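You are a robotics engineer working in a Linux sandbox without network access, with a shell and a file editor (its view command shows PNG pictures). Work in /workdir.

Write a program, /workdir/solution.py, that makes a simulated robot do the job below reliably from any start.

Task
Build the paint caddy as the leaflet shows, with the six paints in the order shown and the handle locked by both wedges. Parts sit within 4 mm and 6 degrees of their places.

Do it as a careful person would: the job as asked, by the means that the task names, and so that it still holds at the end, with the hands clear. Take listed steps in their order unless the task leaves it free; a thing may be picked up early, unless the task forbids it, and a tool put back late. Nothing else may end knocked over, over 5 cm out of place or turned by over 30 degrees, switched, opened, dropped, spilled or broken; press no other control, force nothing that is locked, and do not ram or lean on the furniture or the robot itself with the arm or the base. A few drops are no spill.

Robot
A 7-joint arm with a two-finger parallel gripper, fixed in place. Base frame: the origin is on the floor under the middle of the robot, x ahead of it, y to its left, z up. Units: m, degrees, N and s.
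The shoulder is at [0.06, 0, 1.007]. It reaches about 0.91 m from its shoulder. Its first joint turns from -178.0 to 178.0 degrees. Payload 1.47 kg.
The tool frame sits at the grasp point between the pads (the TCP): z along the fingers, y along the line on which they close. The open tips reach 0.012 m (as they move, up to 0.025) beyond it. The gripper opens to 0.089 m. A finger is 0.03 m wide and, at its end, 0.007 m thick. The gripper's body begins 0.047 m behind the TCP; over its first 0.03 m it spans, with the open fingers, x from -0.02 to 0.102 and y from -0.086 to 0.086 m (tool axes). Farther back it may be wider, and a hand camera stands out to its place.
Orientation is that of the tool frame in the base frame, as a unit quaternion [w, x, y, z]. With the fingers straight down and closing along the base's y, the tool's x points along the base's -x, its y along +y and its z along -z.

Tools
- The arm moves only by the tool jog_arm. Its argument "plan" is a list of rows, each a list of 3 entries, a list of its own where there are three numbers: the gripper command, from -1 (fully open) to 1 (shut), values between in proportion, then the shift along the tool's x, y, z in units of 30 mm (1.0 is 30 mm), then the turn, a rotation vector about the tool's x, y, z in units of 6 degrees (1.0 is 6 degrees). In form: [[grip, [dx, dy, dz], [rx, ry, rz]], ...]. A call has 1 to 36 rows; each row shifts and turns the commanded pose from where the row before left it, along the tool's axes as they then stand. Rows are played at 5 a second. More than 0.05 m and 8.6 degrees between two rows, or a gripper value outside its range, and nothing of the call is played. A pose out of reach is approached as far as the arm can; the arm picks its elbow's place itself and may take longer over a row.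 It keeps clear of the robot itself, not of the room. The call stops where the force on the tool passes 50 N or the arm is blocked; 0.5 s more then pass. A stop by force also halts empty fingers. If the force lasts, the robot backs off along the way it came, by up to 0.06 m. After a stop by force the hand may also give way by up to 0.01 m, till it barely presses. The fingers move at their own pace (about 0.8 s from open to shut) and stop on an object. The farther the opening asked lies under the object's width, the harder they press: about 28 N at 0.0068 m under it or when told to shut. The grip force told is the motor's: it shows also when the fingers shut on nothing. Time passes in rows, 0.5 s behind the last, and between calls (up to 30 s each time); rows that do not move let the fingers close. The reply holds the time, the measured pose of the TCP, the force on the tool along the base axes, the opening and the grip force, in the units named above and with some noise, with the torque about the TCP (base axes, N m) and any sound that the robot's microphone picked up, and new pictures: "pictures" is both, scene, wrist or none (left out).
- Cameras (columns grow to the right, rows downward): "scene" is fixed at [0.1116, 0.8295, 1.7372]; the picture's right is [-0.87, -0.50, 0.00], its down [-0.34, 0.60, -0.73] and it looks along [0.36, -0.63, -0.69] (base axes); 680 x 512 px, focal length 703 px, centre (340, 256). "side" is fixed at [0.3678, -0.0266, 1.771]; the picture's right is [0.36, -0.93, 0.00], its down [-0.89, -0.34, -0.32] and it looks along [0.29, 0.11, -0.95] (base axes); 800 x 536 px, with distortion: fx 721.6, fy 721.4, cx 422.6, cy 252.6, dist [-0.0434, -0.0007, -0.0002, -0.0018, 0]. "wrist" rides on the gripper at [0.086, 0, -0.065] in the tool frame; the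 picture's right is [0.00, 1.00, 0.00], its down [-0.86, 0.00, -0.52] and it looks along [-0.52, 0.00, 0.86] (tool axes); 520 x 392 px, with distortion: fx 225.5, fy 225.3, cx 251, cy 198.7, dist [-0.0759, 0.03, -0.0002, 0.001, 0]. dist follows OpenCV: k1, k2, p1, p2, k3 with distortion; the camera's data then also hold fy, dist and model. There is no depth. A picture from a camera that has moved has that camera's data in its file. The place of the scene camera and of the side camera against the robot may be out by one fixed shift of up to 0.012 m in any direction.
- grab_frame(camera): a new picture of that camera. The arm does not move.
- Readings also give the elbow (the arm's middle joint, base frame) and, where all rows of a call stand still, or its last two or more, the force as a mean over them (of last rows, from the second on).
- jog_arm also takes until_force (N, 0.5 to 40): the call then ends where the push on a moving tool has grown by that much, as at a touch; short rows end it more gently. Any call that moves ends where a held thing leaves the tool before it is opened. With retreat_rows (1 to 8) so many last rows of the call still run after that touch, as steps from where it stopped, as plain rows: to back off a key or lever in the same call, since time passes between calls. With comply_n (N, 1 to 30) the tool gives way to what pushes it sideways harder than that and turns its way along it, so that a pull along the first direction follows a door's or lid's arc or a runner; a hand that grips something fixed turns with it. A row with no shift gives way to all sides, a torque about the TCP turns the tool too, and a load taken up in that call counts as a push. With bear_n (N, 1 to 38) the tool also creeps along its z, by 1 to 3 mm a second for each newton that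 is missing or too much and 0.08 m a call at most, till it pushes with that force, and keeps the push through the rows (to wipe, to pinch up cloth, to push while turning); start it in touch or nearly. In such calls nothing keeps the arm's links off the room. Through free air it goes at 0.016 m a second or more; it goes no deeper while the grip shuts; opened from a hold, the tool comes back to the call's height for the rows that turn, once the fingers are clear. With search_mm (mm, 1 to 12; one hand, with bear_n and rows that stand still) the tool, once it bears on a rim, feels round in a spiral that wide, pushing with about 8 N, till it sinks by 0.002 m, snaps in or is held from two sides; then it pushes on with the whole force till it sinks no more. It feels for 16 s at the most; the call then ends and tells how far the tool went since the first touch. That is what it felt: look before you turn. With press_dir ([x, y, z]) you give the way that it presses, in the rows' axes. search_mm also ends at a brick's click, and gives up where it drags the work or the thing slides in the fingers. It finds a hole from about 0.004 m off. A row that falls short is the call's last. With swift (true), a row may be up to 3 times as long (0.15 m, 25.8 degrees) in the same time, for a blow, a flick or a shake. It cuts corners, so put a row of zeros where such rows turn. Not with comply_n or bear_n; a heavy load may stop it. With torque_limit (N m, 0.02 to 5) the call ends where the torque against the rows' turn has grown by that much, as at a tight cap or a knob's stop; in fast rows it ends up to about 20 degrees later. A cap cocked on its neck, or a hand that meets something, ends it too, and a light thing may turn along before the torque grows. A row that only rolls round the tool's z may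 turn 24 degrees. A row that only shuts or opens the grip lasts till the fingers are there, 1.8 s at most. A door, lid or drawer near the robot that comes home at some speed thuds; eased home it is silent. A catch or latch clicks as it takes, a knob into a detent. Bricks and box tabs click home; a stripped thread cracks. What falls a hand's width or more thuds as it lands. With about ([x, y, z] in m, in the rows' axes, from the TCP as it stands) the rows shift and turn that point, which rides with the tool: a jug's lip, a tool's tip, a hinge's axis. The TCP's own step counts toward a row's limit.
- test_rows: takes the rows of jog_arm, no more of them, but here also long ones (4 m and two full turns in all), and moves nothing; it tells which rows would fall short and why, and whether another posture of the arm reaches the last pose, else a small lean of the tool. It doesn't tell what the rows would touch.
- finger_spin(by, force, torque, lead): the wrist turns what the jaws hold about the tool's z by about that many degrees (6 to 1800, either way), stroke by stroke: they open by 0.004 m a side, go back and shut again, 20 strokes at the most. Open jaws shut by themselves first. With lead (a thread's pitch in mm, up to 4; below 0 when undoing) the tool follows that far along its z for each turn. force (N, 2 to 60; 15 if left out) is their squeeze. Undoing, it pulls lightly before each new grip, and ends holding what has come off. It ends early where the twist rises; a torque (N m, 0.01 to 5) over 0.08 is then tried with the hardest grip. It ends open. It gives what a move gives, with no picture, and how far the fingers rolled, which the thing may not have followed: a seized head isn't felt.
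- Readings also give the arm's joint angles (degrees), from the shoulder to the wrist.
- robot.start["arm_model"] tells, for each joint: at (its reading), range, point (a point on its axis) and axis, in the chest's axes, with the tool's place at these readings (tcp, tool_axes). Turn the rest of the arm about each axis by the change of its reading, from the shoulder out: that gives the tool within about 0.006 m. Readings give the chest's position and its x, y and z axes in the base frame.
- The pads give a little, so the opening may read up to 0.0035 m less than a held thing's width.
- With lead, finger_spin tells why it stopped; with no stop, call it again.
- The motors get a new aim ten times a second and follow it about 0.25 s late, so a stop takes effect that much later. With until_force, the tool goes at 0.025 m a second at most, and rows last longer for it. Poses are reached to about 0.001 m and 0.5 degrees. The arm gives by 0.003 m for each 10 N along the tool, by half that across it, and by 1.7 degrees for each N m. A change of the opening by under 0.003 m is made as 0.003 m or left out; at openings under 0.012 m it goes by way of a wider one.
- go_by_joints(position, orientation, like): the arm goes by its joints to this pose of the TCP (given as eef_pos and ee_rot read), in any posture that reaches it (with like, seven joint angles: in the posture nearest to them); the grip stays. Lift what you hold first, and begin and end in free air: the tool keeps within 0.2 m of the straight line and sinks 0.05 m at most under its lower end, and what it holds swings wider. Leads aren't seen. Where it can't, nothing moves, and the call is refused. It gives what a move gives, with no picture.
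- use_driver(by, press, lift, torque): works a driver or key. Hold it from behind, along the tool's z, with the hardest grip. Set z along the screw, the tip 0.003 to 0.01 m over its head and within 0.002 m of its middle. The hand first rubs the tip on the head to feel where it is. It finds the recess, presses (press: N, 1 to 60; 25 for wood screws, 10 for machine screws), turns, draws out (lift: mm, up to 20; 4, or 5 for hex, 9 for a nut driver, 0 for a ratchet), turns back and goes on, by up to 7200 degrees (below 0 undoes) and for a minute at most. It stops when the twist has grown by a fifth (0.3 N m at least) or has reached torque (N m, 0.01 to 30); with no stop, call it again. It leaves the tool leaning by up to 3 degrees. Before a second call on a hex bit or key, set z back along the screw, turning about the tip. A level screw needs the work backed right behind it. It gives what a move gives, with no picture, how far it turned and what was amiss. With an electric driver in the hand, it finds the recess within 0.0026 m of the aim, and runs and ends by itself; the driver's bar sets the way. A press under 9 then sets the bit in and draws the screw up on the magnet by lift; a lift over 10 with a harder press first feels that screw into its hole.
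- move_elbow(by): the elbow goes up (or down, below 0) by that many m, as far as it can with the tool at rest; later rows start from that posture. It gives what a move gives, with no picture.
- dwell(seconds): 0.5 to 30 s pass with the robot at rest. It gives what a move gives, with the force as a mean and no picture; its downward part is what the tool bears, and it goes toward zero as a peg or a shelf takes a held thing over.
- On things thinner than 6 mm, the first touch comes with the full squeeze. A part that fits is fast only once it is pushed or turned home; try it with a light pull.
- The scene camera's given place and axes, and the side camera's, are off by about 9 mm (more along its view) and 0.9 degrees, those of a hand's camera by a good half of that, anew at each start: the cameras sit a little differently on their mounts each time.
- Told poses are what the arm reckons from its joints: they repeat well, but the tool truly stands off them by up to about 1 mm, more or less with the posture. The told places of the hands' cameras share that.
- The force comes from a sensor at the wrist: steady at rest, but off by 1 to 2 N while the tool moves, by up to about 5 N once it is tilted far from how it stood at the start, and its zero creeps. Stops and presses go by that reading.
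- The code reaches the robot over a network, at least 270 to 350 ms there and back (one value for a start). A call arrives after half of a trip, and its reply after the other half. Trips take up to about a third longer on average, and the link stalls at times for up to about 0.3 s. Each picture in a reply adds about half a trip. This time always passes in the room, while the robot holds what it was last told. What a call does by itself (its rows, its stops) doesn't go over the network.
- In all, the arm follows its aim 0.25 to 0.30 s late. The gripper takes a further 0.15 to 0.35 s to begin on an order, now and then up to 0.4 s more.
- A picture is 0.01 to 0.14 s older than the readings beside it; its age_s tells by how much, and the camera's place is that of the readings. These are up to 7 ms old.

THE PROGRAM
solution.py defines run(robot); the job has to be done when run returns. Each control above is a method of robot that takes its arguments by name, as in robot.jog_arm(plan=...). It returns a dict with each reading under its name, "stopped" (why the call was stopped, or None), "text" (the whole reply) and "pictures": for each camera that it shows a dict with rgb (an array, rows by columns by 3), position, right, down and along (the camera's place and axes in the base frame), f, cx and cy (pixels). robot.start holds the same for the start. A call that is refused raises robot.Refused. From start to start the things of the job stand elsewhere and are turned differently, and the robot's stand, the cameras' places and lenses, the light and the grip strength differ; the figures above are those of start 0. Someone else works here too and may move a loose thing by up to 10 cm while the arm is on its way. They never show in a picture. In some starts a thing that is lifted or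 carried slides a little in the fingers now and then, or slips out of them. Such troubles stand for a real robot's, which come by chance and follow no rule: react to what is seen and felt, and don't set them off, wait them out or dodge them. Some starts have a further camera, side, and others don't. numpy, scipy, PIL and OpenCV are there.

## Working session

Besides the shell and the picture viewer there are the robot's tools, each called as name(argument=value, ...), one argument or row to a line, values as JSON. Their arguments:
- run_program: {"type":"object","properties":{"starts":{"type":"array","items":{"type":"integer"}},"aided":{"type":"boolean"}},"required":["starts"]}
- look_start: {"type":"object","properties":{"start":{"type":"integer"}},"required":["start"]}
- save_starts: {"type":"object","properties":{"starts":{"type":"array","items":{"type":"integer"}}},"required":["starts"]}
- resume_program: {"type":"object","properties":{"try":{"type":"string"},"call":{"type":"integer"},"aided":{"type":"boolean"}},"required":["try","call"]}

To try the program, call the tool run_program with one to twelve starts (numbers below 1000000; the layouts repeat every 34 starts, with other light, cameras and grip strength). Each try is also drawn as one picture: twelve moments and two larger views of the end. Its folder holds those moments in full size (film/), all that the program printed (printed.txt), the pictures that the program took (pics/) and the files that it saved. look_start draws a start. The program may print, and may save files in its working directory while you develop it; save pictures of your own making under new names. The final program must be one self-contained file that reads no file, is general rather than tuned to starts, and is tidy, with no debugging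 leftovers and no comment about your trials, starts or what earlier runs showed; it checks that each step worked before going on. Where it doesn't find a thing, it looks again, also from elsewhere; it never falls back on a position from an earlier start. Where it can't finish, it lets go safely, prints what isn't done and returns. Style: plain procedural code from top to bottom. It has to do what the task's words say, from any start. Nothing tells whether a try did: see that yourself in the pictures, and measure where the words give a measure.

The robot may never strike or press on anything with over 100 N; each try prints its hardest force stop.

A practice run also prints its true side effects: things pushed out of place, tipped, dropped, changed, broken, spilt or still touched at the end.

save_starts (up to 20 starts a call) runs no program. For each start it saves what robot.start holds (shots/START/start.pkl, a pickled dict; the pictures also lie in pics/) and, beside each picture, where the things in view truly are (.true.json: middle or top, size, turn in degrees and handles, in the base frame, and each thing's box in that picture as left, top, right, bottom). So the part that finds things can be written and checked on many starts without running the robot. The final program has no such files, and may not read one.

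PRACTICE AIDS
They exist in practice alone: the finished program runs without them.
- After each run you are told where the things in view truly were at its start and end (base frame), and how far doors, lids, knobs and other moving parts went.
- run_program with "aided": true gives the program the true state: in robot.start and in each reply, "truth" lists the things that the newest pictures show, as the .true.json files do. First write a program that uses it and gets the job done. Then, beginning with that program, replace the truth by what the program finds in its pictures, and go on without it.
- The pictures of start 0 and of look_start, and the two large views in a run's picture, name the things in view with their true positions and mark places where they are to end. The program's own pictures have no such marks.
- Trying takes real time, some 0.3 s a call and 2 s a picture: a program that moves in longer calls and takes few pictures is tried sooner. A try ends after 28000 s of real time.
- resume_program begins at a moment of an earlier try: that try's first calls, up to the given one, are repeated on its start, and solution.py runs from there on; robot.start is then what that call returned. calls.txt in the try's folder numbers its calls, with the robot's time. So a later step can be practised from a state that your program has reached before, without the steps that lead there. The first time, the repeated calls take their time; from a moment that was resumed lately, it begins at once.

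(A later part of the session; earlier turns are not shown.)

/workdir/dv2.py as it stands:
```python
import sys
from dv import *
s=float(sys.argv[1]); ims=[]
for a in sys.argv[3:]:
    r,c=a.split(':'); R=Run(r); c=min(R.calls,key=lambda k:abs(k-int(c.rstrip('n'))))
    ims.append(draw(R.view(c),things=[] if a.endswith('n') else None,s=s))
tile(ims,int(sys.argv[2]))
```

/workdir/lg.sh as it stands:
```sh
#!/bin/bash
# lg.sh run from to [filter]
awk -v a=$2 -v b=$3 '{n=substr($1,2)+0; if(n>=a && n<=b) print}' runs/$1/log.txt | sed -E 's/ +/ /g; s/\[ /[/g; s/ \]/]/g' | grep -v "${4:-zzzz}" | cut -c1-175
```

```bash
cd /workdir && (./lg.sh 023_start13 205 226;  ./lg.sh 023_start25 25 115; ./lg.sh 023_start16 298 306 ) | grep "INJECT\|SPOT\|SETTLED\|TAKE\|PUT\|shut\|NOTE\|truth \|move\|fit deck\|fit front" | cut -c1-160; python dv2.py 1 3 023_start13:221 023_start13:217 023_start25:108 023_start25:111 023_start16:305 023_start16:302
```

```text
#205 t547 move ok [-79.84 -185.1 103.01 0.1 -0. -0.1] err [0.43 0.05 0.81 0.1 0. 0.12] F [0.2, -0.2, 0.4] [0.01, 0.03, -0.01]
#208 t551 shut 25.2 27.9 [0.2, -0.7, 0.3]
#209 t554 move ok [-90.83 -174.42 25.88 0.1 -0.11 0.36] err [-0.13 0.35 -0.05 0.1 0.12 -0.34] F [0.0, -0.6, -0.6] [0.06, 0.0, 0.0]
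#209 t554 INJECT [-90.83 -174.42 25.88 0.1 -0.11 0.36]
#210 t556 move ok [-91.05 -156.1 128.1 -0.01 -0. 0.36] err [-0.33 -0.15 0.85 -0.01 0. -0.34] F [-0.2, -0.6, -0.2] [0.07, -0.01, -0.01]
#210 t556 NOTE blue paint: injected drop
#215 t564 truth sealed blue paint [-98.05 -111.53 17.49] 8.0 90
#225 t584 fit deck [-0.34 -0.18 0.04 0. 0. 0.01] sup 0.92 [-0.81 -0.43 59.87 -0. -0. 0.1]
#225 t584 SPOT blue paint True 30s sup 0.87
#225 t584 SETTLED mid [-98.81 -111.26 18.56] rot [-60.73 -78.36 -67.68] slant 91 height None
#225 t584 NOTE blue paint: there is no way to stand it up
#34 t85 SPOT purple paint False 9s 
#46 t118 SPOT purple paint True 24s sup 0.53
#46 t118 SETTLED mid [-73.47 -184.98 49.42] rot [-0.08 -7.54 3.59] slant 8 height None
#46 t118 TAKE front side tool [0. 0. 44. 127.28 127.28 0.] w 6 26 slack 0.0 att [0. -0. 89.91]
#50 t133 fit front side [-0.63 -0. 0.18 0. -0. 0.03] sup 0.88 [-45.71 255.24 -0.18 -0. 0. 0.03]
#50 t133 fit front side [-0.03 -0.37 0.17 0. -0. 0.01] sup 0.88 [-45.75 254.87 -0.01 -0. 0. 0.05]
#50 t133 fit front side [0.07 -0. 0.18 0. -0. 0.02] sup 0.88 [-45.72 255.24 -0.18 -0. 0. 0.03]
#50 t133 fit front side [-0.02 -0.37 0.17 0. -0. 0.02] sup 0.88 [-45.74 254.87 -0.01 -0. 0. 0.05]
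#52 t140 move ok [-45.1 254.65 43.44 0.13 -0.12 89.93] err [-0.22 0.65 0.55 0. 0.16 0.12] F [0.0, 0.1, 0.0] [-0.01, 0.0, 0.0]
#53 t142 fit front side [0.25 -0. 0.08 -0. 0. 0.01] sup 0.78 [-45.49 254.87 -0.28 -0. 0. 0.05]
#53 t142 fit front side [-0.01 -0.14 0.06 0. 0. -0.01] sup 0.78 [-45.5 254.73 -0.22 -0. 0. 0.04]
#53 t142 fit front side [0.27 -0. 0.05 -0. -0. -0.1] sup 0.64 [-45.48 256.27 -0.31 -0. 0. -0.05]
#53 t142 fit front side [-0.02 -0.04 0.05 0. 0. 0.1] sup 0.78 [-45.5 254.73 -0.26 -0. 0. 0.04]
#55 t145 shut 6.0 24.2 [0.2, 0.1, 0.2]
#56 t149 move ok [-71.4 230.55 18.69 -0.57 -0.08 0.01] err [-0.07 -0.48 0.2 -0.08 -0.41 0.03] F [0.0, 0.4, -0.3] [-0.06, 0.0, 0.0]
#56 t149 INJECT [-71.4 230.55 18.69 -0.57 -0.08 0.01]
#57 t151 move ok [-86.53 216.08 62.04 0.13 -0.12 89.93] err [-0.04 -0.56 0.36 0. -0. 0.07] F [0.2, 0.1, 0.3] [0.0, 0.06, 0.01]
#57 t151 NOTE front side: injected drop
#62 t163 truth caddy side [-82.65 226.89 3.34] -90.0 90
#72 t182 SPOT front side True 12s sup 0.84
#72 t182 SETTLED mid [-82.19 227.44 4.18] rot [-128.53 0.03 125.96] slant 91 height None
#72 t182 TAKE front side tool [-25.83 49.42 25.1 58.63 83.74 83.74] w 50 64 slack 0.0 att [-19.99 -1.07 -90.33]
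#76 t202 fit front side [0.68 0.25 -0.27 0.19 -0.98 0.05] sup 0.89 [-56.8 227.17 4.01 -127.37 0.29 126.99]
#78 t208 move ok [-82.07 177.11 28.91 -15.59 -15.86 -89.16] err [0.41 -0.11 1.09 0.06 -0. -0.09] F [0.1, 0.6, -0.2] [-0.09, 0.01, -0.01]
#79 t209 fit front side [-0.1 -0.49 0.01 -0.13 0.53 0.12] sup 0.84 [-56.81 227.66 4.11 128.03 -0.27 -126.47]
#81 t213 shut 50.4 24.9 [-0.3, 0.3, -0.1]
#82 t215 move ok [-57.12 231.1 18.34 -128.21 0.18 126.32] err [0.15 0.27 0.73 0.14 0.05 0.05] F [0.0, 0.3, -0.7] [-0.08, 0.01, -0.01]
#82 t215 PUT front side [-26. 0. 63. -127.28 -0. 127.28] att [-20.13 0.03 -90.09]
#84 t234 move ok [-26.36 0.21 79.66 -126.89 0.3 127.51] err [-1.05 0.42 1.92 -0.34 0.06 0.1] F [-0.1, 0.7, -0.6] [-0.12, 0.01, 0.0]
#85 t238 move STOP [-26.44 0.25 64.16 -126.95 0.19 127.39] err [-0.31 0.52 -0.08 -0.26 -0.02 0.11] F [-0.3, 0.6, 0.3] [-0.07, -0.01, 0.0]
#92 t251 truth caddy side [-50.79 -0.14 63.61] -90.0 90
#102 t271 SPOT front side True 8s sup 0.79
#102 t271 SETTLED mid [-51.5 0.18 63.65] rot [-0.28 -89.28 -0.07] slant 89 height None
#102 t271 TAKE front side tool [0. 0. 53.04 127.28 -127.28 -0.] w 6 54.0 slack 20.0 att [-0.41 -69.28 -90.2]
#107 t292 fit front side [0.07 0.02 0.14 -0.08 -0.79 -0.26] sup 0.76 [-26.54 0.1 63.41 -0.14 -90.07 -0.34]
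#109 t297 move ok [-107.84 0.65 262.62 45.03 -45.5 -81.78] err [-0.56 -160.61 -91.47 -12.01 0.17 -0.2] F [-0.3, -0.3, 1.0] [0.03, 0.11, 0.04]
#110 t298 fit front side [0.08 -0.1 0.01 -0.05 -0.17 -0.07] sup 0.71 [-26.55 0. 63.49 -0.12 -90.24 -0.44]
#112 t302 shut 0.0 16.8 [-0.5, -0.5, 0.7]
#113 t304 NOTE front side: the fingers have missed it
#298 t759 SPOT deck True 33s sup 0.96
#298 t759 fit deck [-0. 0.04 -0.67 0. -0. -0.02] sup 0.94 [1.86 -191.22 9.52 0. 0. 179.18]
#298 t759 SETTLED mid [1.86 -191.22 12.52] rot [0. 0. 179.18] slant 0 height 10.0
#298 t759 TAKE deck tool [23.69 27. 26.15 -0. -174. -0.] w 36 48 slack 0.0 att [-0.1 -6. -0.9]
#302 t781 fit deck [0.04 0.33 -0.13 0. -0. -0.03] sup 0.74 [1.81 -191.55 10.06 0. 0. 179.15]
#302 t781 fit deck [0.08 -1.03 -0.31 0. -0. -0.02] sup 0.76 [1.8 -191.59 9.89 0. 0. 179.16]
#304 t786 move ok [-22.16 -218.61 35.69 -0.11 -5.85 -0.96] err [0.06 0.41 0.52 -0.07 -0.15 0.1] F [-0.2, -0.4, 0.1] [0.05, -0.03, 0.02]
#305 t787 fit deck [-0.02 0.39 -0.17 0. 0. 0.12] sup 0.54 [1.83 -191.94 10.02 0. 0. 179.27]
#305 t787 fit deck [-0.01 -0.3 -0.17 0. 0. 0.12] sup 0.56 [1.83 -191.95 10.02 0. 0. 179.27]
#305 t787 NOTE deck: the hand does not get round it
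```

View /workdir/pics/a.png

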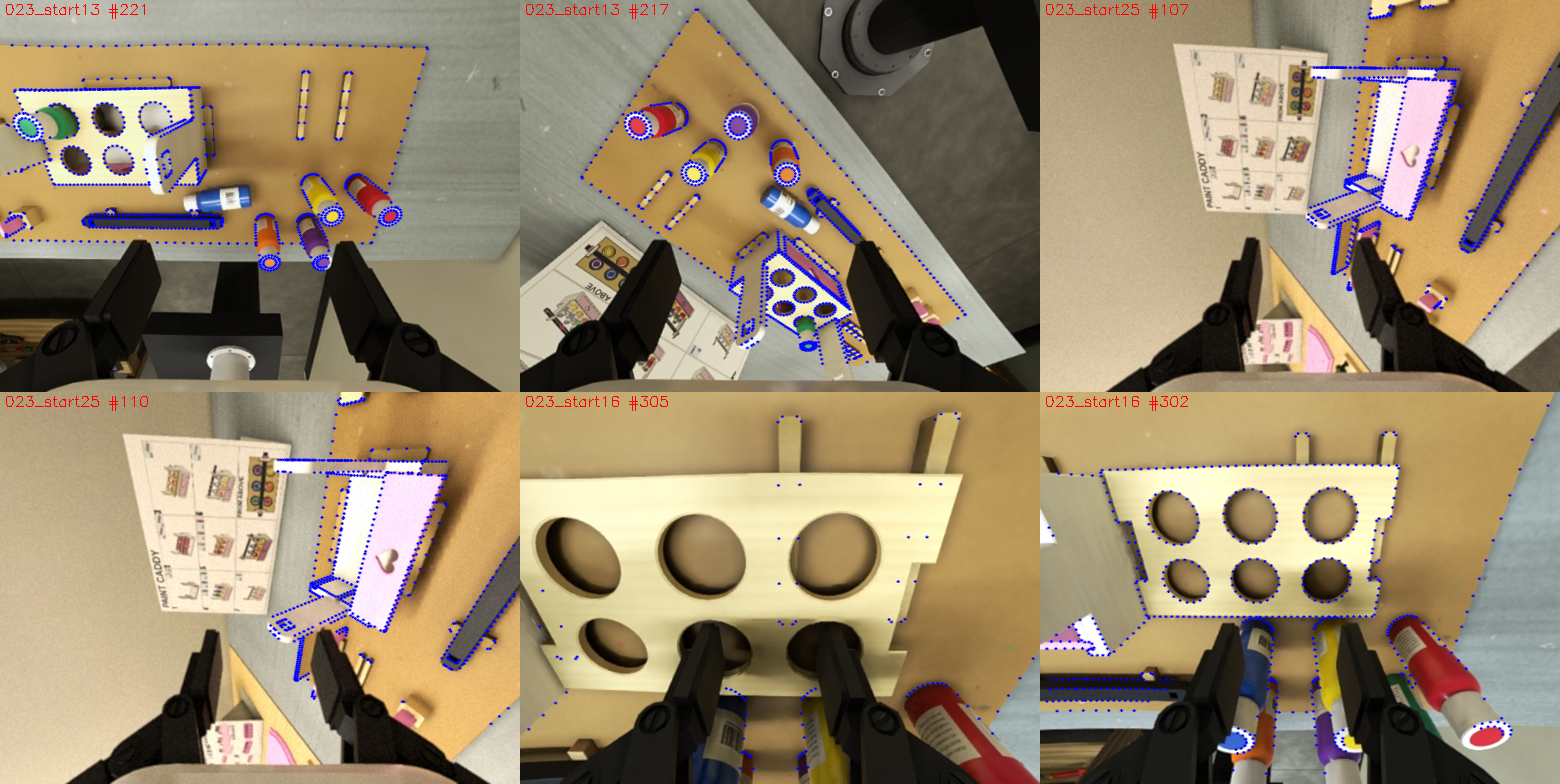

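```bash
cd /workdir && wc -l src/*.py && cat src/a_geom.py src/b_see.py
```

```text
  219 src/a_geom.py
  319 src/b_see.py
  138 src/c_move.py
  109 src/c_route.py
  297 src/d_find.py
  306 src/e_take.py
  258 src/f_build.py
 1646 total
"""Builds the paint caddy: sides and divider, deck, six paints, handle, two wedges.

Lengths are in mm and angles in degrees; a pose is a 4 x 4 matrix in the robot's base frame.
A part's own frame lies under its middle, with y along its length and z up.
Parts are found by fitting their edges to pictures of the wrist camera, carried low, and put in
by feel. A part that has moved or fallen is looked for, stood up again and taken afresh.
"""
from functools import cache
from itertools import islice, product
from types import SimpleNamespace

import cv2
import numpy as np
from scipy.ndimage import maximum_filter1d
from scipy.optimize import linear_sum_assignment
from scipy.sparse import coo_matrix
from scipy.sparse.csgraph import dijkstra
from scipy.spatial.transform import Rotation


class Trouble(Exception):
    """A step did not work."""


# ---------------------------------------------------------------- poses

inv = np.linalg.inv
norm = np.linalg.norm


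def pose(x=0.0, y=0.0, z=0.0, rx=0.0, ry=0.0, rz=0.0):
    """A shift, with a turn given as a rotation vector."""
    matrix = np.eye(4)
    matrix[:3, :3] = Rotation.from_rotvec([rx, ry, rz], degrees=True).as_matrix()
    matrix[:3, 3] = x, y, z
    return matrix


def between(a, b):
    """The six numbers of the pose that leads from a to b, in a's axes."""
    step = inv(a) @ b
    return np.r_[step[:3, 3], Rotation.from_matrix(step[:3, :3]).as_rotvec(degrees=True)]


def apart(a, b):
    """How far two poses differ, counting a degree as 2 mm."""
    step = between(a, b)
    return np.hypot(norm(step[:3]), 2 * norm(step[3:]))


def apply(matrix, points):
    return np.asarray(points) @ matrix[:3, :3].T + matrix[:3, 3]


def about(point, rx=0.0, ry=0.0, rz=0.0):
    """A turn about a point."""
    return pose(*point, rx, ry, rz) @ pose(*np.negative(point))


def hand(x=0.0, y=0.0, z=0.0, side=0.0):
    """The tool pointing down, with its camera standing out toward the azimuth `side`."""
    return pose(x, y, z, rz=side) @ pose(rx=180)


def slant(direction):
    """The angle between a unit vector and the upright."""
    return np.degrees(np.arccos(np.clip(direction[2], -1, 1)))


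# ---------------------------------------------------------------- the kit

def polyline(corners, spacing=4.0):
    """Points along a line through the corners, each with its direction: rows of six numbers."""
    rows = []
    for a, b in zip(np.array(corners[:-1], float), np.array(corners[1:], float)):
        count = max(2, round(norm(b - a) / spacing))
        margin = min(1.5 / norm(b - a), 0.25)
        for t in np.linspace(margin, 1 - margin, count):
            rows.append(np.r_[a + t * (b - a), (b - a) / norm(b - a)])
    return np.array(rows)


def level(z, corners, spacing=4.0):
    return polyline([(x, y, z) for x, y in corners], spacing)


def upright(x, y, low, high):
    return polyline([(x, y, low), (x, y, high)], 7.0)


def ring(x, y, z, radius, count=20):
    angle = (np.arange(count) + 0.5) * 2 * np.pi / count
    cos, sin = np.cos(angle), np.sin(angle)
    return np.c_[x + radius * cos, y + radius * sin, z + 0 * cos, -sin, cos, 0 * cos]


def skin_of(boxes, spacing=2.5):
    """Points all over the faces of boxes, each of which is given by two corners."""
    faces = []
    for low, high in boxes:
        ticks = [np.linspace(a, b, int((b - a) / spacing) + 2) for a, b in zip(low, high)]
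        for axis in range(3):
            face = [line[[0, -1]] if k == axis else line for k, line in enumerate(ticks)]
            faces.append(np.stack(np.meshgrid(*face), axis=-1).reshape(-1, 3))
    return np.vstack(faces)


def shape(edges, boxes, face, whole=(), turns=(0, 180), flips=(0,)):
    """A shape from the edges, solid boxes and face points of its quarter at x, y >= 0.

    turns and flips: the angles about z and y by which it comes to look the same."""
    signs = [np.array([sx, sy, 1.0]) for sx in (-1, 1) for sy in (-1, 1)]
    boxes = np.unique([np.sort(np.array(box) * s, axis=0) for s in signs for box in boxes], axis=0)
    middle = np.array([0, 0, boxes[:, 1, 2].max() / 2])
    return SimpleNamespace(
        edges=np.vstack([line * np.r_[s, s] for s in signs for line in edges] + list(whole)),
        face=np.vstack([np.array(face) * s for s in signs]), boxes=boxes, skin=skin_of(boxes),
        middle=middle, twins=[about(middle, ry=flip) @ pose(rz=turn)
                              for flip in flips for turn in turns])


def board_shape():
    """The work board with its rails, pegs, stands and the jig."""
    blocks = ([(x + side, 255, 3.5, 65, 12) for x in (0, 55, 110) for side in (-7, 7)]
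              + [(78, y, 42, 4, 10) for y in (-228, -282)] + [(-95, y, 18, 6, 10) for y in (-70, 70)]
              + [(-90, y, 15, 12, 26) for y in (215, 290)] + [(x, 0, 6, 57, 8) for x in (-17, 107)]
              + [(45, y, 33, 6, 8) for y in (-102, 102)] + [(0, 0, 150, 380, 0)])
    corners = np.array([(1, 1), (1, -1), (-1, -1), (-1, 1), (1, 1)])
    boxes = np.array([[(x - dx, y - dy, -4), (x + dx, y + dy, top)] for x, y, dx, dy, top in blocks])
    return SimpleNamespace(
        edges=np.vstack([level(top, corners * (dx, dy) + (x, y), 16) for x, y, dx, dy, top in blocks]),
        boxes=boxes[:-1], skin=skin_of(boxes))


BOARD = board_shape()
BASE = shape(
    [level(60, [(24, 95), (55, 95), (55, 80), (50.2, 80), (50.2, 85.8), (43.8, 85.8), (43.8, 80),
                (3.2, 80)]),
     level(9, [(55, 0), (55, 78)], 7), level(9, [(6, 80), (42, 80)], 7)]
    + [upright(x, 80, 12, 58) for x in (3.2, 43.8, 50.2, 55)] + [upright(55, 95, 12, 58)]
    + [upright(21.8, y, 66, 162) for y in (86, 95)]
    + [level(174, [(0, y), (10, y)]) for y in (86, 95)]
    + [polyline([(0, y, 150), (9.3, y, 150), (9.3, y, 164), (0, y, 164)]) for y in (86, 95)],
    [[(-55, -95, 0), (55, 95, 9)], [(3.2, 80, 0), (43.8, 95, 60)], [(50.2, 80, 0), (55, 95, 60)],
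     [(-55, 85.8, 0), (55, 95, 60)], [(-21.8, 86, 0), (21.8, 95, 150)],
     [(9.3, 86, 0), (21.8, 95, 168)], [(-16, 86, 164), (16, 95, 174)]],
    [(x, 90, 60) for x in (30, 38, 46)] + [(5, 90, 174)])
PANEL = shape(
    [level(z, [(3, 0), (3, 84)], 6) for z in (0, 50.2)]
    + [level(z, [(0, 85), (2.5, 85)]) for z in (0, 50.2)] + [upright(3, 85, 4, 48)],
    [[(-3, -85, 0), (3, 85, 50.2)]], [(0, y, z) for y in range(20, 80, 15) for z in (10, 25, 40)],
    flips=(0, 180))
HEART = shape([polyline([(3, 0, 12), (3, 14.3, 27.5)], 2), polyline([(3, 5, 38), (3, 0, 33.5)], 2)],
              PANEL.boxes, PANEL.face)
DECK = shape(
    [level(z, [(55, 0), (55, 95), (22.5, 95), (22.5, 85.5), (0, 85.5)], 5) for z in (0, 6)],
    [[(-55, -85.5, 0), (55, 85.5, 6)], [(22.5, -95, 0), (55, 95, 6)]],
    [(x, y, 6) for x in (0, 48) for y in (27, 78)],
    [ring(x, y, z, 18) for x in (-23.5, 23.5) for y in (-54, 0, 54) for z in (0, 6)],
    flips=(0, 180))
PAINT = shape(
    [], [[(-x, -y, 0), (x, y, 72)] for x, y in ((16.5, 7), (13, 13), (7, 16.5))]
    + [[(-x, -y, 70), (x, y, 100)] for x, y in ((12.5, 7), (7, 12.5))],
    [(3, 3, 100), (14, 5, 70), (5, 14, 70), (11, 11, 55)],
    [ring(0, 0, 100, 12.75), ring(0, 0, 100, 8.7, 16)], turns=range(0, 360, 15))
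HANDLE = shape(
    [line for z in (0, 12) for line in (
        level(z, [(8.9, 0), (8.9, 108)], 6), level(z, [(0, 113.9), (5.5, 113.9)], 2),
        level(z, [(4.85, 95.6), (4.85, 103.1), (0, 103.1)]))],
    [[(-8.9, -113.9, 0), (8.9, 113.9, 12)]], [(3, y, 6) for y in range(20, 90, 15)], flips=(0, 180))
WEDGE = shape(
    [level(54, [(0, 3), (9, 3)], 2), level(54, [(10.8, 0), (10.8, 2.5)]),
     polyline([(10.8, 3, 26), (10.8, 3, 52)]), level(24, [(4.5, 3), (9.5, 3)], 2),
     polyline([(0, 3, 0), (2.7, 3, 0), (4.1, 3, 12), (4.1, 3, 24)])],
    [[(-10.8, -3, 24), (10.8, 3, 54)], [(-3.5, -3, 0), (3.5, 3, 25)]],
    [(x, 0, z) for x in (2, 6) for z in (30, 39, 48)] + [(1, 0, 14)])
LEAFLET = skin_of([[(x, -300, z - 5), (x + 40, 300, z)]
                   for x, z in ((175, 60), (205, 120), (235, 180), (265, 240))], 4)

HUES = {'red': 355, 'orange': 30, 'yellow': 53, 'green': 150, 'blue': 218, 'purple': 277,
        'pink': 327, 'wood': 45}


def part(name, form, colour, rack=None, seat=None):
    """A thing, with its place on the board at the start (rack) and its place in the base (seat).

    height: over the board while it stands level, else None. hold: its pose on the tool while it
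    is held. lost: its pose is no more than a guess. views: those in which it was last spotted."""
    return SimpleNamespace(name=name, shape=form, colour=colour, rack=rack, seat=seat, pose=None,
                           height=0.0 if rack is None else rack[2, 3], hold=None, views=[],
                           lost=False, done=False)


board = part('work board', BOARD, 'wood')
base = part('base', BASE, 'white', pose(45, 0, 0))
panels = [part('front side', PANEL, 'pink', pose(0, 255, 0), pose(-47, 0, 9)),
          part('back side', PANEL, 'pink', pose(55, 255, 0), pose(47, 0, 9)),
          part('divider', PANEL, 'wood', pose(110, 255, 0), pose(0, 0, 9))]
deck = part('deck', DECK, 'wood', pose(78, -255, 10), pose(0, 0, 60))
paints = [part(colour + ' paint', PAINT, colour, seat=pose(x, y, 9))
          for x, row in ((23.5, ('green', 'blue', 'purple')), (-23.5, ('red', 'orange', 'yellow')))
          for y, colour in zip((54, 0, -54), row)]
handle = part('handle', HANDLE, 'black', pose(-95, 0, 10), pose(0, 0, 150))
wedges = [part('left wedge', WEDGE, 'pink', pose(-90, 290, 2), pose(0, 99.3, 138)),
          part('right wedge', WEDGE, 'pink', pose(-90, 215, 2), pose(0, -99.3, 138))]
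STEPS = panels + [deck] + paints + [handle] + wedges
THINGS = [board, base] + STEPS
RACKED = [thing for thing in THINGS if thing.rack is not None]
KIT = SimpleNamespace(
    edges=np.vstack([BOARD.edges[BOARD.edges[:, 2] == 0]] + [
        thing.shape.edges[thing.shape.edges[:, 2] > 2][::3] + np.r_[thing.rack[:3, 3], 0, 0, 0]
        for thing in RACKED]),
    boxes=np.vstack([BOARD.boxes] + [thing.shape.boxes + thing.rack[:3, 3] for thing in RACKED]))

# tool: the measured pose of the TCP. aim: its commanded pose. lens: the camera's pose on the tool.
arm = SimpleNamespace(robot=None, shoulder=None, tool=None, aim=None, grip=-1.0, gap=0.0,
                      lens=None, mounts=[], held=None, width=0.0, first_hold=None)


# ---------------------------------------------------------------- seeing

PADS = pose(z=15)    # where the pads bear on a part, in the tool frame

# How far off the six numbers of a part's pose may be. For a held part they are in the tool's axes.
STANDING = (5, 5, 0.4, 1e-3, 1e-3, 3)
FALLEN = (5, 5, 5, 5, 5, 5)
HELD = (0.5, 0.5, 0.02, 0.2, 0.02, 0.3)
SLID = (0.3, 0.5, 2, 0.2, 0.02, 0.3)
TURNED = (0.3, 0.5, 2, 0.2, 2, 0.3)


def camera(view):
    return view.tool @ arm.lens


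def pose_in(view, thing):
    """Where the thing is in this view; a held thing rides with the tool."""
    return thing.pose if thing.hold is None else view.tool @ thing.hold


def pivot_of(thing):
    """The frame, within the thing, in which the steps of a fit are taken."""
    return np.eye(4) if thing.hold is None else inv(thing.hold) @ PADS


def pixels(view, local):
    """Projects points that are given in the camera's frame."""
    depth = np.maximum(local[..., 2], 1.0)
    x, y = local[..., 0] / depth, local[..., 1] / depth
    r = np.minimum(x * x + y * y, 4.0)
    k1, k2, p1, p2, k3 = view.dist
    gain = 1 + r * (k1 + r * (k2 + r * k3))
    bent = np.stack([x * gain + 2 * p1 * x * y + p2 * (r + 2 * x * x),
                     y * gain + 2 * p2 * x * y + p1 * (r + 2 * y * y)], axis=-1)
    return bent * view.focal + view.centre


def sample(view, places):
    """The colours at a two-dimensional array of pixel places."""
    return cv2.remap(view.image, places.astype(np.float32), None, cv2.INTER_LINEAR,
                     borderMode=cv2.BORDER_REPLICATE)


def fingertip(gap):
    """How far the finger tips reach beyond the TCP."""
    return np.interp(gap, [0, 30, 52, 66, 89], [25, 24.2, 22.2, 19.3, 12])


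def hand_boxes(gap, rim=0.0):
    """Finger tips, pads, links and knuckles, then palm, wrist, side box, camera and its stalk."""
    tip, half = fingertip(gap), gap / 2
    steps = ((8, tip - 14, tip), (14, tip - 45, tip - 9), (18, -40, tip - 39), (27, -45, tip - 47),
             (39, -70, -30), (np.interp(gap, [25, 89], [53, 44]), -85, -35))
    boxes = [[(-15.5, half, back), (15.5, half + out, front)] for out, back, front in steps]
    boxes += [[(-30, 0, -150), (30, 50, -47)], [(-42, 0, -280), (42, 42, -150)],
              [(-58, 0, -116), (-30, 20, -79)], [(70, 0, -92), (103, 20, -61)],
              [(30, 0, -135), (90, 8, -85)]]
    boxes = np.array(boxes) + [[-rim], [rim]]
    return np.array([np.sort(box * [1, s, 1], axis=0) for box in boxes for s in (-1, 1)])


def shaded(eye, points, frame, boxes):
    """Which points the boxes, given in that frame, hide from the eye."""
    points = apply(inv(frame), points)[:, None]
    rays = apply(inv(frame), eye) - points + 1e-9
    a, b = (boxes[:, 0] + 0.1 - points) / rays, (boxes[:, 1] - 0.1 - points) / rays
    enter, leave = np.minimum(a, b).max(axis=2), np.maximum(a, b).min(axis=2)
    return ((leave > np.maximum(enter, 0)) & (enter < 1)).any(axis=1)


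def in_sight(view, points, skip=None, things=THINGS):
    """Which points lie in the picture, hidden neither by the hand nor by a known thing."""
    local = apply(inv(camera(view)), points)
    places = pixels(view, local)
    size = np.array(view.image.shape[1::-1])
    seen = (local[:, 2] > 20) & (places > 5).all(axis=1) & (places < size - 6).all(axis=1)
    eye = camera(view)[:3, 3]
    seen[seen] = ~shaded(eye, points[seen], view.tool, hand_boxes(view.gap, 1.2)[:14])
    for thing in things:
        if thing.pose is not None and not thing.lost and thing is not skip:
            seen[seen] = ~shaded(eye, points[seen], pose_in(view, thing), thing.shape.boxes)
    return seen


def edges_from(form, eye):
    """A shape's edges as seen from there. A bottle shows its flanks and the near side of its ends."""
    if form is not PAINT:
        return form.edges
    azimuth, distance = np.arctan2(eye[1], eye[0]), np.hypot(eye[0], eye[1])
    lines = [form.edges] if eye[2] > 115 else []
    if distance < 45:
        return np.vstack(lines + [np.zeros((0, 6))])
    for end in [ring(0, 0, 1, 16.5, 32)] + ([] if lines else [ring(0, 0, 100, 12.75)]):
        lines.append(end[end[:, :2] @ eye[:2] > 6 * distance])
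    for radius, low, high in ((17, 5, 64), (12.75, 82, 97)):
        for sign in (-1, 1):
            angle = azimuth + sign * np.arccos(radius / distance)
            lines.append(upright(radius * np.cos(angle), radius * np.sin(angle), low, high))
    return np.vstack(lines)


def is_long(thing):
    return thing.shape is PANEL or thing.shape is HANDLE


def visible_edges(view, thing):
    """The thing's edge points that this view should show, in the thing's frame."""
    frame = pose_in(view, thing)
    eye = apply(inv(frame), camera(view)[:3, 3])
    edges = edges_from(thing.shape, eye)
    if is_long(thing):    # an end that is seen from along the part misleads
        rays = edges[:, :3] - eye
        edges = edges[(np.abs(edges[:, 4]) > 0.5) | (np.abs(rays[:, 1]) < 0.8 * norm(rays, axis=1))]
    skip = thing if thing.shape is PAINT else None
    return edges[in_sight(view, apply(frame, edges[:, :3]), skip)]


def hue_gap(hue, colour):
    return abs((hue - HUES[colour] + 180) % 360 - 180)


def tinted(image, colour):
    """Which pixels have that colour."""
    hue, saturation, brightness = cv2.split(cv2.cvtColor(image / 255, cv2.COLOR_RGB2HSV))
    if colour == 'black':
        return brightness < 0.35
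    if colour == 'pink':
        return (hue_gap(hue, colour) < 38) & (saturation > 0.08)
    if colour == 'wood':
        return (hue_gap(hue, colour) < 18) & (saturation > 0.12) & (brightness > 0.9)
    return (hue_gap(hue, colour) < 18) & (saturation > (0.68 if colour == 'orange' else 0.45))


def match_edges(view, thing, radius):
    """Looks across each edge of the thing for the picture's edge, within so many pixels.

    Gives the misses in pixels, their slopes against a step of the thing and against a step of
    the camera, and the number of points that were tried."""
    edges = visible_edges(view, thing)
    frame = inv(camera(view)) @ pose_in(view, thing)
    local = apply(frame, edges[:, :3])
    place = pixels(view, local)
    along = pixels(view, local + edges[:, 3:] @ frame[:3, :3].T) - place
    keep = norm(along, axis=1) > 0.15
    if not keep.any():
        return np.zeros(0), np.zeros((0, 6)), np.zeros((0, 6)), 0
    edges, local, place, along = edges[keep], local[keep], place[keep], along[keep]
    along /= norm(along, axis=1)[:, None]
    across = along[:, ::-1] * [-1, 1]
    steps = np.arange(-radius - 1, radius + 1.01, 0.5)
    line = place[:, None] + steps[:, None] * across[:, None]
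    profile = sum(sample(view, line + shift * along[:, None]) for shift in (-1, 0, 1)) / 3
    rise = norm(profile[:, 2:] - profile[:, :-2], axis=2)
    left, middle, right = rise[:, :-2], rise[:, 1:-1], rise[:, 2:]
    peaks = ((middle >= left) & (middle > right) & (middle > 7)) * np.sqrt(middle)
    peaks *= np.exp(-(steps[2:-2] / radius) ** 2)
    if thing.colour in ('pink', 'black'):
        peaks *= maximum_filter1d(tinted(profile, thing.colour), 9)[:, 2:-2]
    best = np.arange(len(edges)), peaks.argmax(axis=1)
    bend = np.minimum(left[best] - 2 * middle[best] + right[best], -1e-6)
    miss = steps[2:-2][best[1]] + 0.25 * (left[best] - right[best]) / bend
    slope = np.stack([((pixels(view, local + 0.01 * axis) - place) * across).sum(axis=1) / 0.01
                      for axis in np.eye(3)], axis=1)
    pivot = frame @ pivot_of(thing)
    own = slope @ pivot[:3, :3]
    by_thing = np.c_[own, np.radians(np.cross(apply(inv(pivot), local), own))]
    by_camera = -np.c_[slope, np.radians(np.cross(local, slope))]
    found = peaks[best] > 0
    return miss[found], by_thing[found], by_camera[found], len(edges)


def fit(things, views, spread=STANDING, radii=(3, 2, 1.5, 1.5), lens_spread=(1e-6,) * 6):
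    """Moves the things, and the camera if asked, until their edges lie on those in the views.

    spread: how far each of the six numbers of a pose is expected to be off."""
    stiffness = np.r_[np.tile(spread, len(things)), lens_spread] ** -2.0
    drift = np.zeros(len(stiffness))
    for radius in radii:
        misses, slopes = [], []
        for index, thing in enumerate(things):
            for view in views:
                miss, by_thing, by_camera, _ = match_edges(view, thing, radius)
                slope = np.zeros((len(miss), len(stiffness)))
                slope[:, 6 * index:6 * index + 6], slope[:, -6:] = by_thing, by_camera
                misses.append(miss)
                slopes.append(slope)
        miss, slope = np.concatenate(misses), np.vstack(slopes)
        step = np.zeros(len(stiffness))
        for _ in range(6):
            weight = 1.5 / (1 + ((miss - slope @ step) / (radius / 4)) ** 2)
            step = np.linalg.solve(slope.T @ (weight[:, None] * slope) + np.diag(stiffness),
                                   slope.T @ (weight * miss) - stiffness * drift)
        drift += step
        for thing, change in zip(things, step.reshape(-1, 6)):
            if thing.hold is None:
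                thing.pose = thing.pose @ pose(*change)
            else:
                thing.hold = PADS @ pose(*change) @ inv(PADS) @ thing.hold
        arm.lens = arm.lens @ pose(*step[-6:])


def shift(thing, step):
    """Moves the thing's pose, or its hold, by a step in its own frame."""
    if thing.hold is None:
        thing.pose = thing.pose @ step
    else:
        thing.hold = thing.hold @ step


def find_ends(thing, views):
    """Shifts a long part along itself if its ends show clearly better there."""
    along, scores = inv(pivot_of(thing))[:3, 1], {}
    for step in np.arange(-12, 12.1, 0.5):
        shift(thing, pose(y=step))
        scores[step] = -0.1 * abs(step) - (7 if step else 0)
        for view in views:
            miss, by_thing, _, tried = match_edges(view, thing, 2)
            worth = 0.5 + np.abs(by_thing[:, :3] @ along).clip(0, 1.6)
            scores[step] += np.exp(-miss ** 2) @ worth - tried / 2
        shift(thing, pose(y=-step))
    shift(thing, pose(y=max(scores, key=scores.get)))


def measure(thing, views, spread=STANDING):
    """Fits a thing that stands level at its known height over the board."""
    thing.pose = standing(thing.pose, thing.height)
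    if is_long(thing):
        fit([thing], views, (spread[0], 1e-3, *spread[2:]))
        find_ends(thing, views)
        spread = (spread[0], 0.5, *spread[2:])
    fit([thing], views, spread)


def standing(place, height):
    """The pose, set level at a height over the board."""
    x, y, _, _, _, turn = between(board.pose, place)
    return board.pose @ pose(x, y, height, rz=turn)


def support(thing, views):
    """The share of the thing's visible edge points that the views show."""
    matches = [match_edges(view, thing, 1.5) for view in views]
    hits = sum((np.abs(match[0]) < 0.9).sum() for match in matches)
    return hits / max(sum(match[3] for match in matches), 12)


def colour_of(thing, views):
    """Hue, saturation and brightness of the thing's faces, or None if none is in sight."""
    colours = []
    for view in views:
        points = apply(pose_in(view, thing), thing.shape.face)
        points = points[in_sight(view, points, thing)]
        if len(points):
            colours.extend(sample(view, pixels(view, apply(inv(camera(view)), points))[None])[0])
    if not colours:
        return None
    hsv = cv2.cvtColor(np.array([colours], np.float32) / 255, cv2.COLOR_RGB2HSV)[0]
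    weight = hsv[:, 1] ** 3 * np.where(hsv[:, 2] > 0.97, 0.2, 1.0)
    hue = np.degrees(np.angle(weight @ np.exp(1j * np.radians(hsv[:, 0]))))
    return hue % 360, np.percentile(hsv[:, 1], 70), np.median(hsv[:, 2])


def has_its_colour(thing, views):
    colour = colour_of(thing, views)
    if colour is None:
        return False
    hue, saturation, brightness = colour
    if thing.colour == 'black':
        return brightness < 0.45
    if thing.colour == 'white':
        return saturation < 0.3 and brightness > 0.5
    if thing.shape is PAINT:
        nearest = min(paints, key=lambda paint: hue_gap(hue, paint.colour))
        return saturation > 0.3 and nearest is thing
    return brightness > 0.3 and hue_gap(hue, thing.colour) < 38


def edge_field(view, xs, ys, z):
    """The picture's edges laid on the plane at height z, as twice their angle on the unit circle."""
    grid = np.stack(np.broadcast_arrays(xs[None, :], ys[:, None], z), axis=-1)
    flat = sample(view, pixels(view, apply(inv(camera(view)), grid)))
    seen = in_sight(view, grid[::3, ::3].reshape(-1, 3), things=())
    seen = seen.reshape(grid[::3, ::3].shape[:2]).repeat(3, 0).repeat(3, 1)[:len(ys), :len(xs)]
    rise = (cv2.Sobel(flat, -1, 1, 0) + 1j * cv2.Sobel(flat, -1, 0, 1)) / 8
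    return seen * (rise ** 2).sum(axis=2) / ((np.abs(rise) ** 2).sum(axis=2) + 60)


def candidates(form, views, guess, reach, turns=(0,), cell=1.0, count=1, lowest=0):
    """The poses, shifted from the guess by up to `reach` and turned about the upright, at which
    the shape's level edges fit the views best. Gives pairs of score and pose."""
    edges = np.c_[form.edges[:, :3] @ guess[:3, :3].T, form.edges[:, 3:] @ guess[:3, :3].T]
    edges = edges[(np.abs(edges[:, 5]) < 0.3) & (edges[:, 2] >= lowest)]
    heights = np.round(edges[:, 2])
    margin = int(norm(edges[:, :2], axis=1).max() / cell) + 2
    nx, ny = (np.broadcast_to(reach, 2) / cell).astype(int)
    xs = guess[0, 3] + cell * np.arange(-nx - margin, nx + margin + 1)
    ys = guess[1, 3] + cell * np.arange(-ny - margin, ny + margin + 1)
    fields = {z: sum(edge_field(view, xs, ys, guess[2, 3] + z) for view in views)
              for z in set(heights)}
    scores = np.zeros((len(turns), 2 * ny + 1, 2 * nx + 1))
    for score, turn in zip(scores, turns):
        spin = np.exp(1j * np.radians(turn))
        for (x, y, _, dx, dy, _), z in zip(edges, heights):
            place = (x + 1j * y) * spin / cell
            i, j = margin + round(place.imag), margin + round(place.real)
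            facing = -np.conj((dx + 1j * dy) * spin) ** 2
            score += (fields[z][i:i + 2 * ny + 1, j:j + 2 * nx + 1] * facing).real
    found = []
    for _ in range(count):
        k, i, j = np.unravel_index(scores.argmax(), scores.shape)
        new = pose(rz=turns[k]) @ guess
        new[:3, 3] = guess[:3, 3] + [(j - nx) * cell, (i - ny) * cell, 0]
        found.append((scores[k, i, j] / len(edges) / len(views), new))
        near = int(12 / cell)
        scores[:, max(i - near, 0):i + near + 1, max(j - near, 0):j + near + 1] = -np.inf
    return found
```

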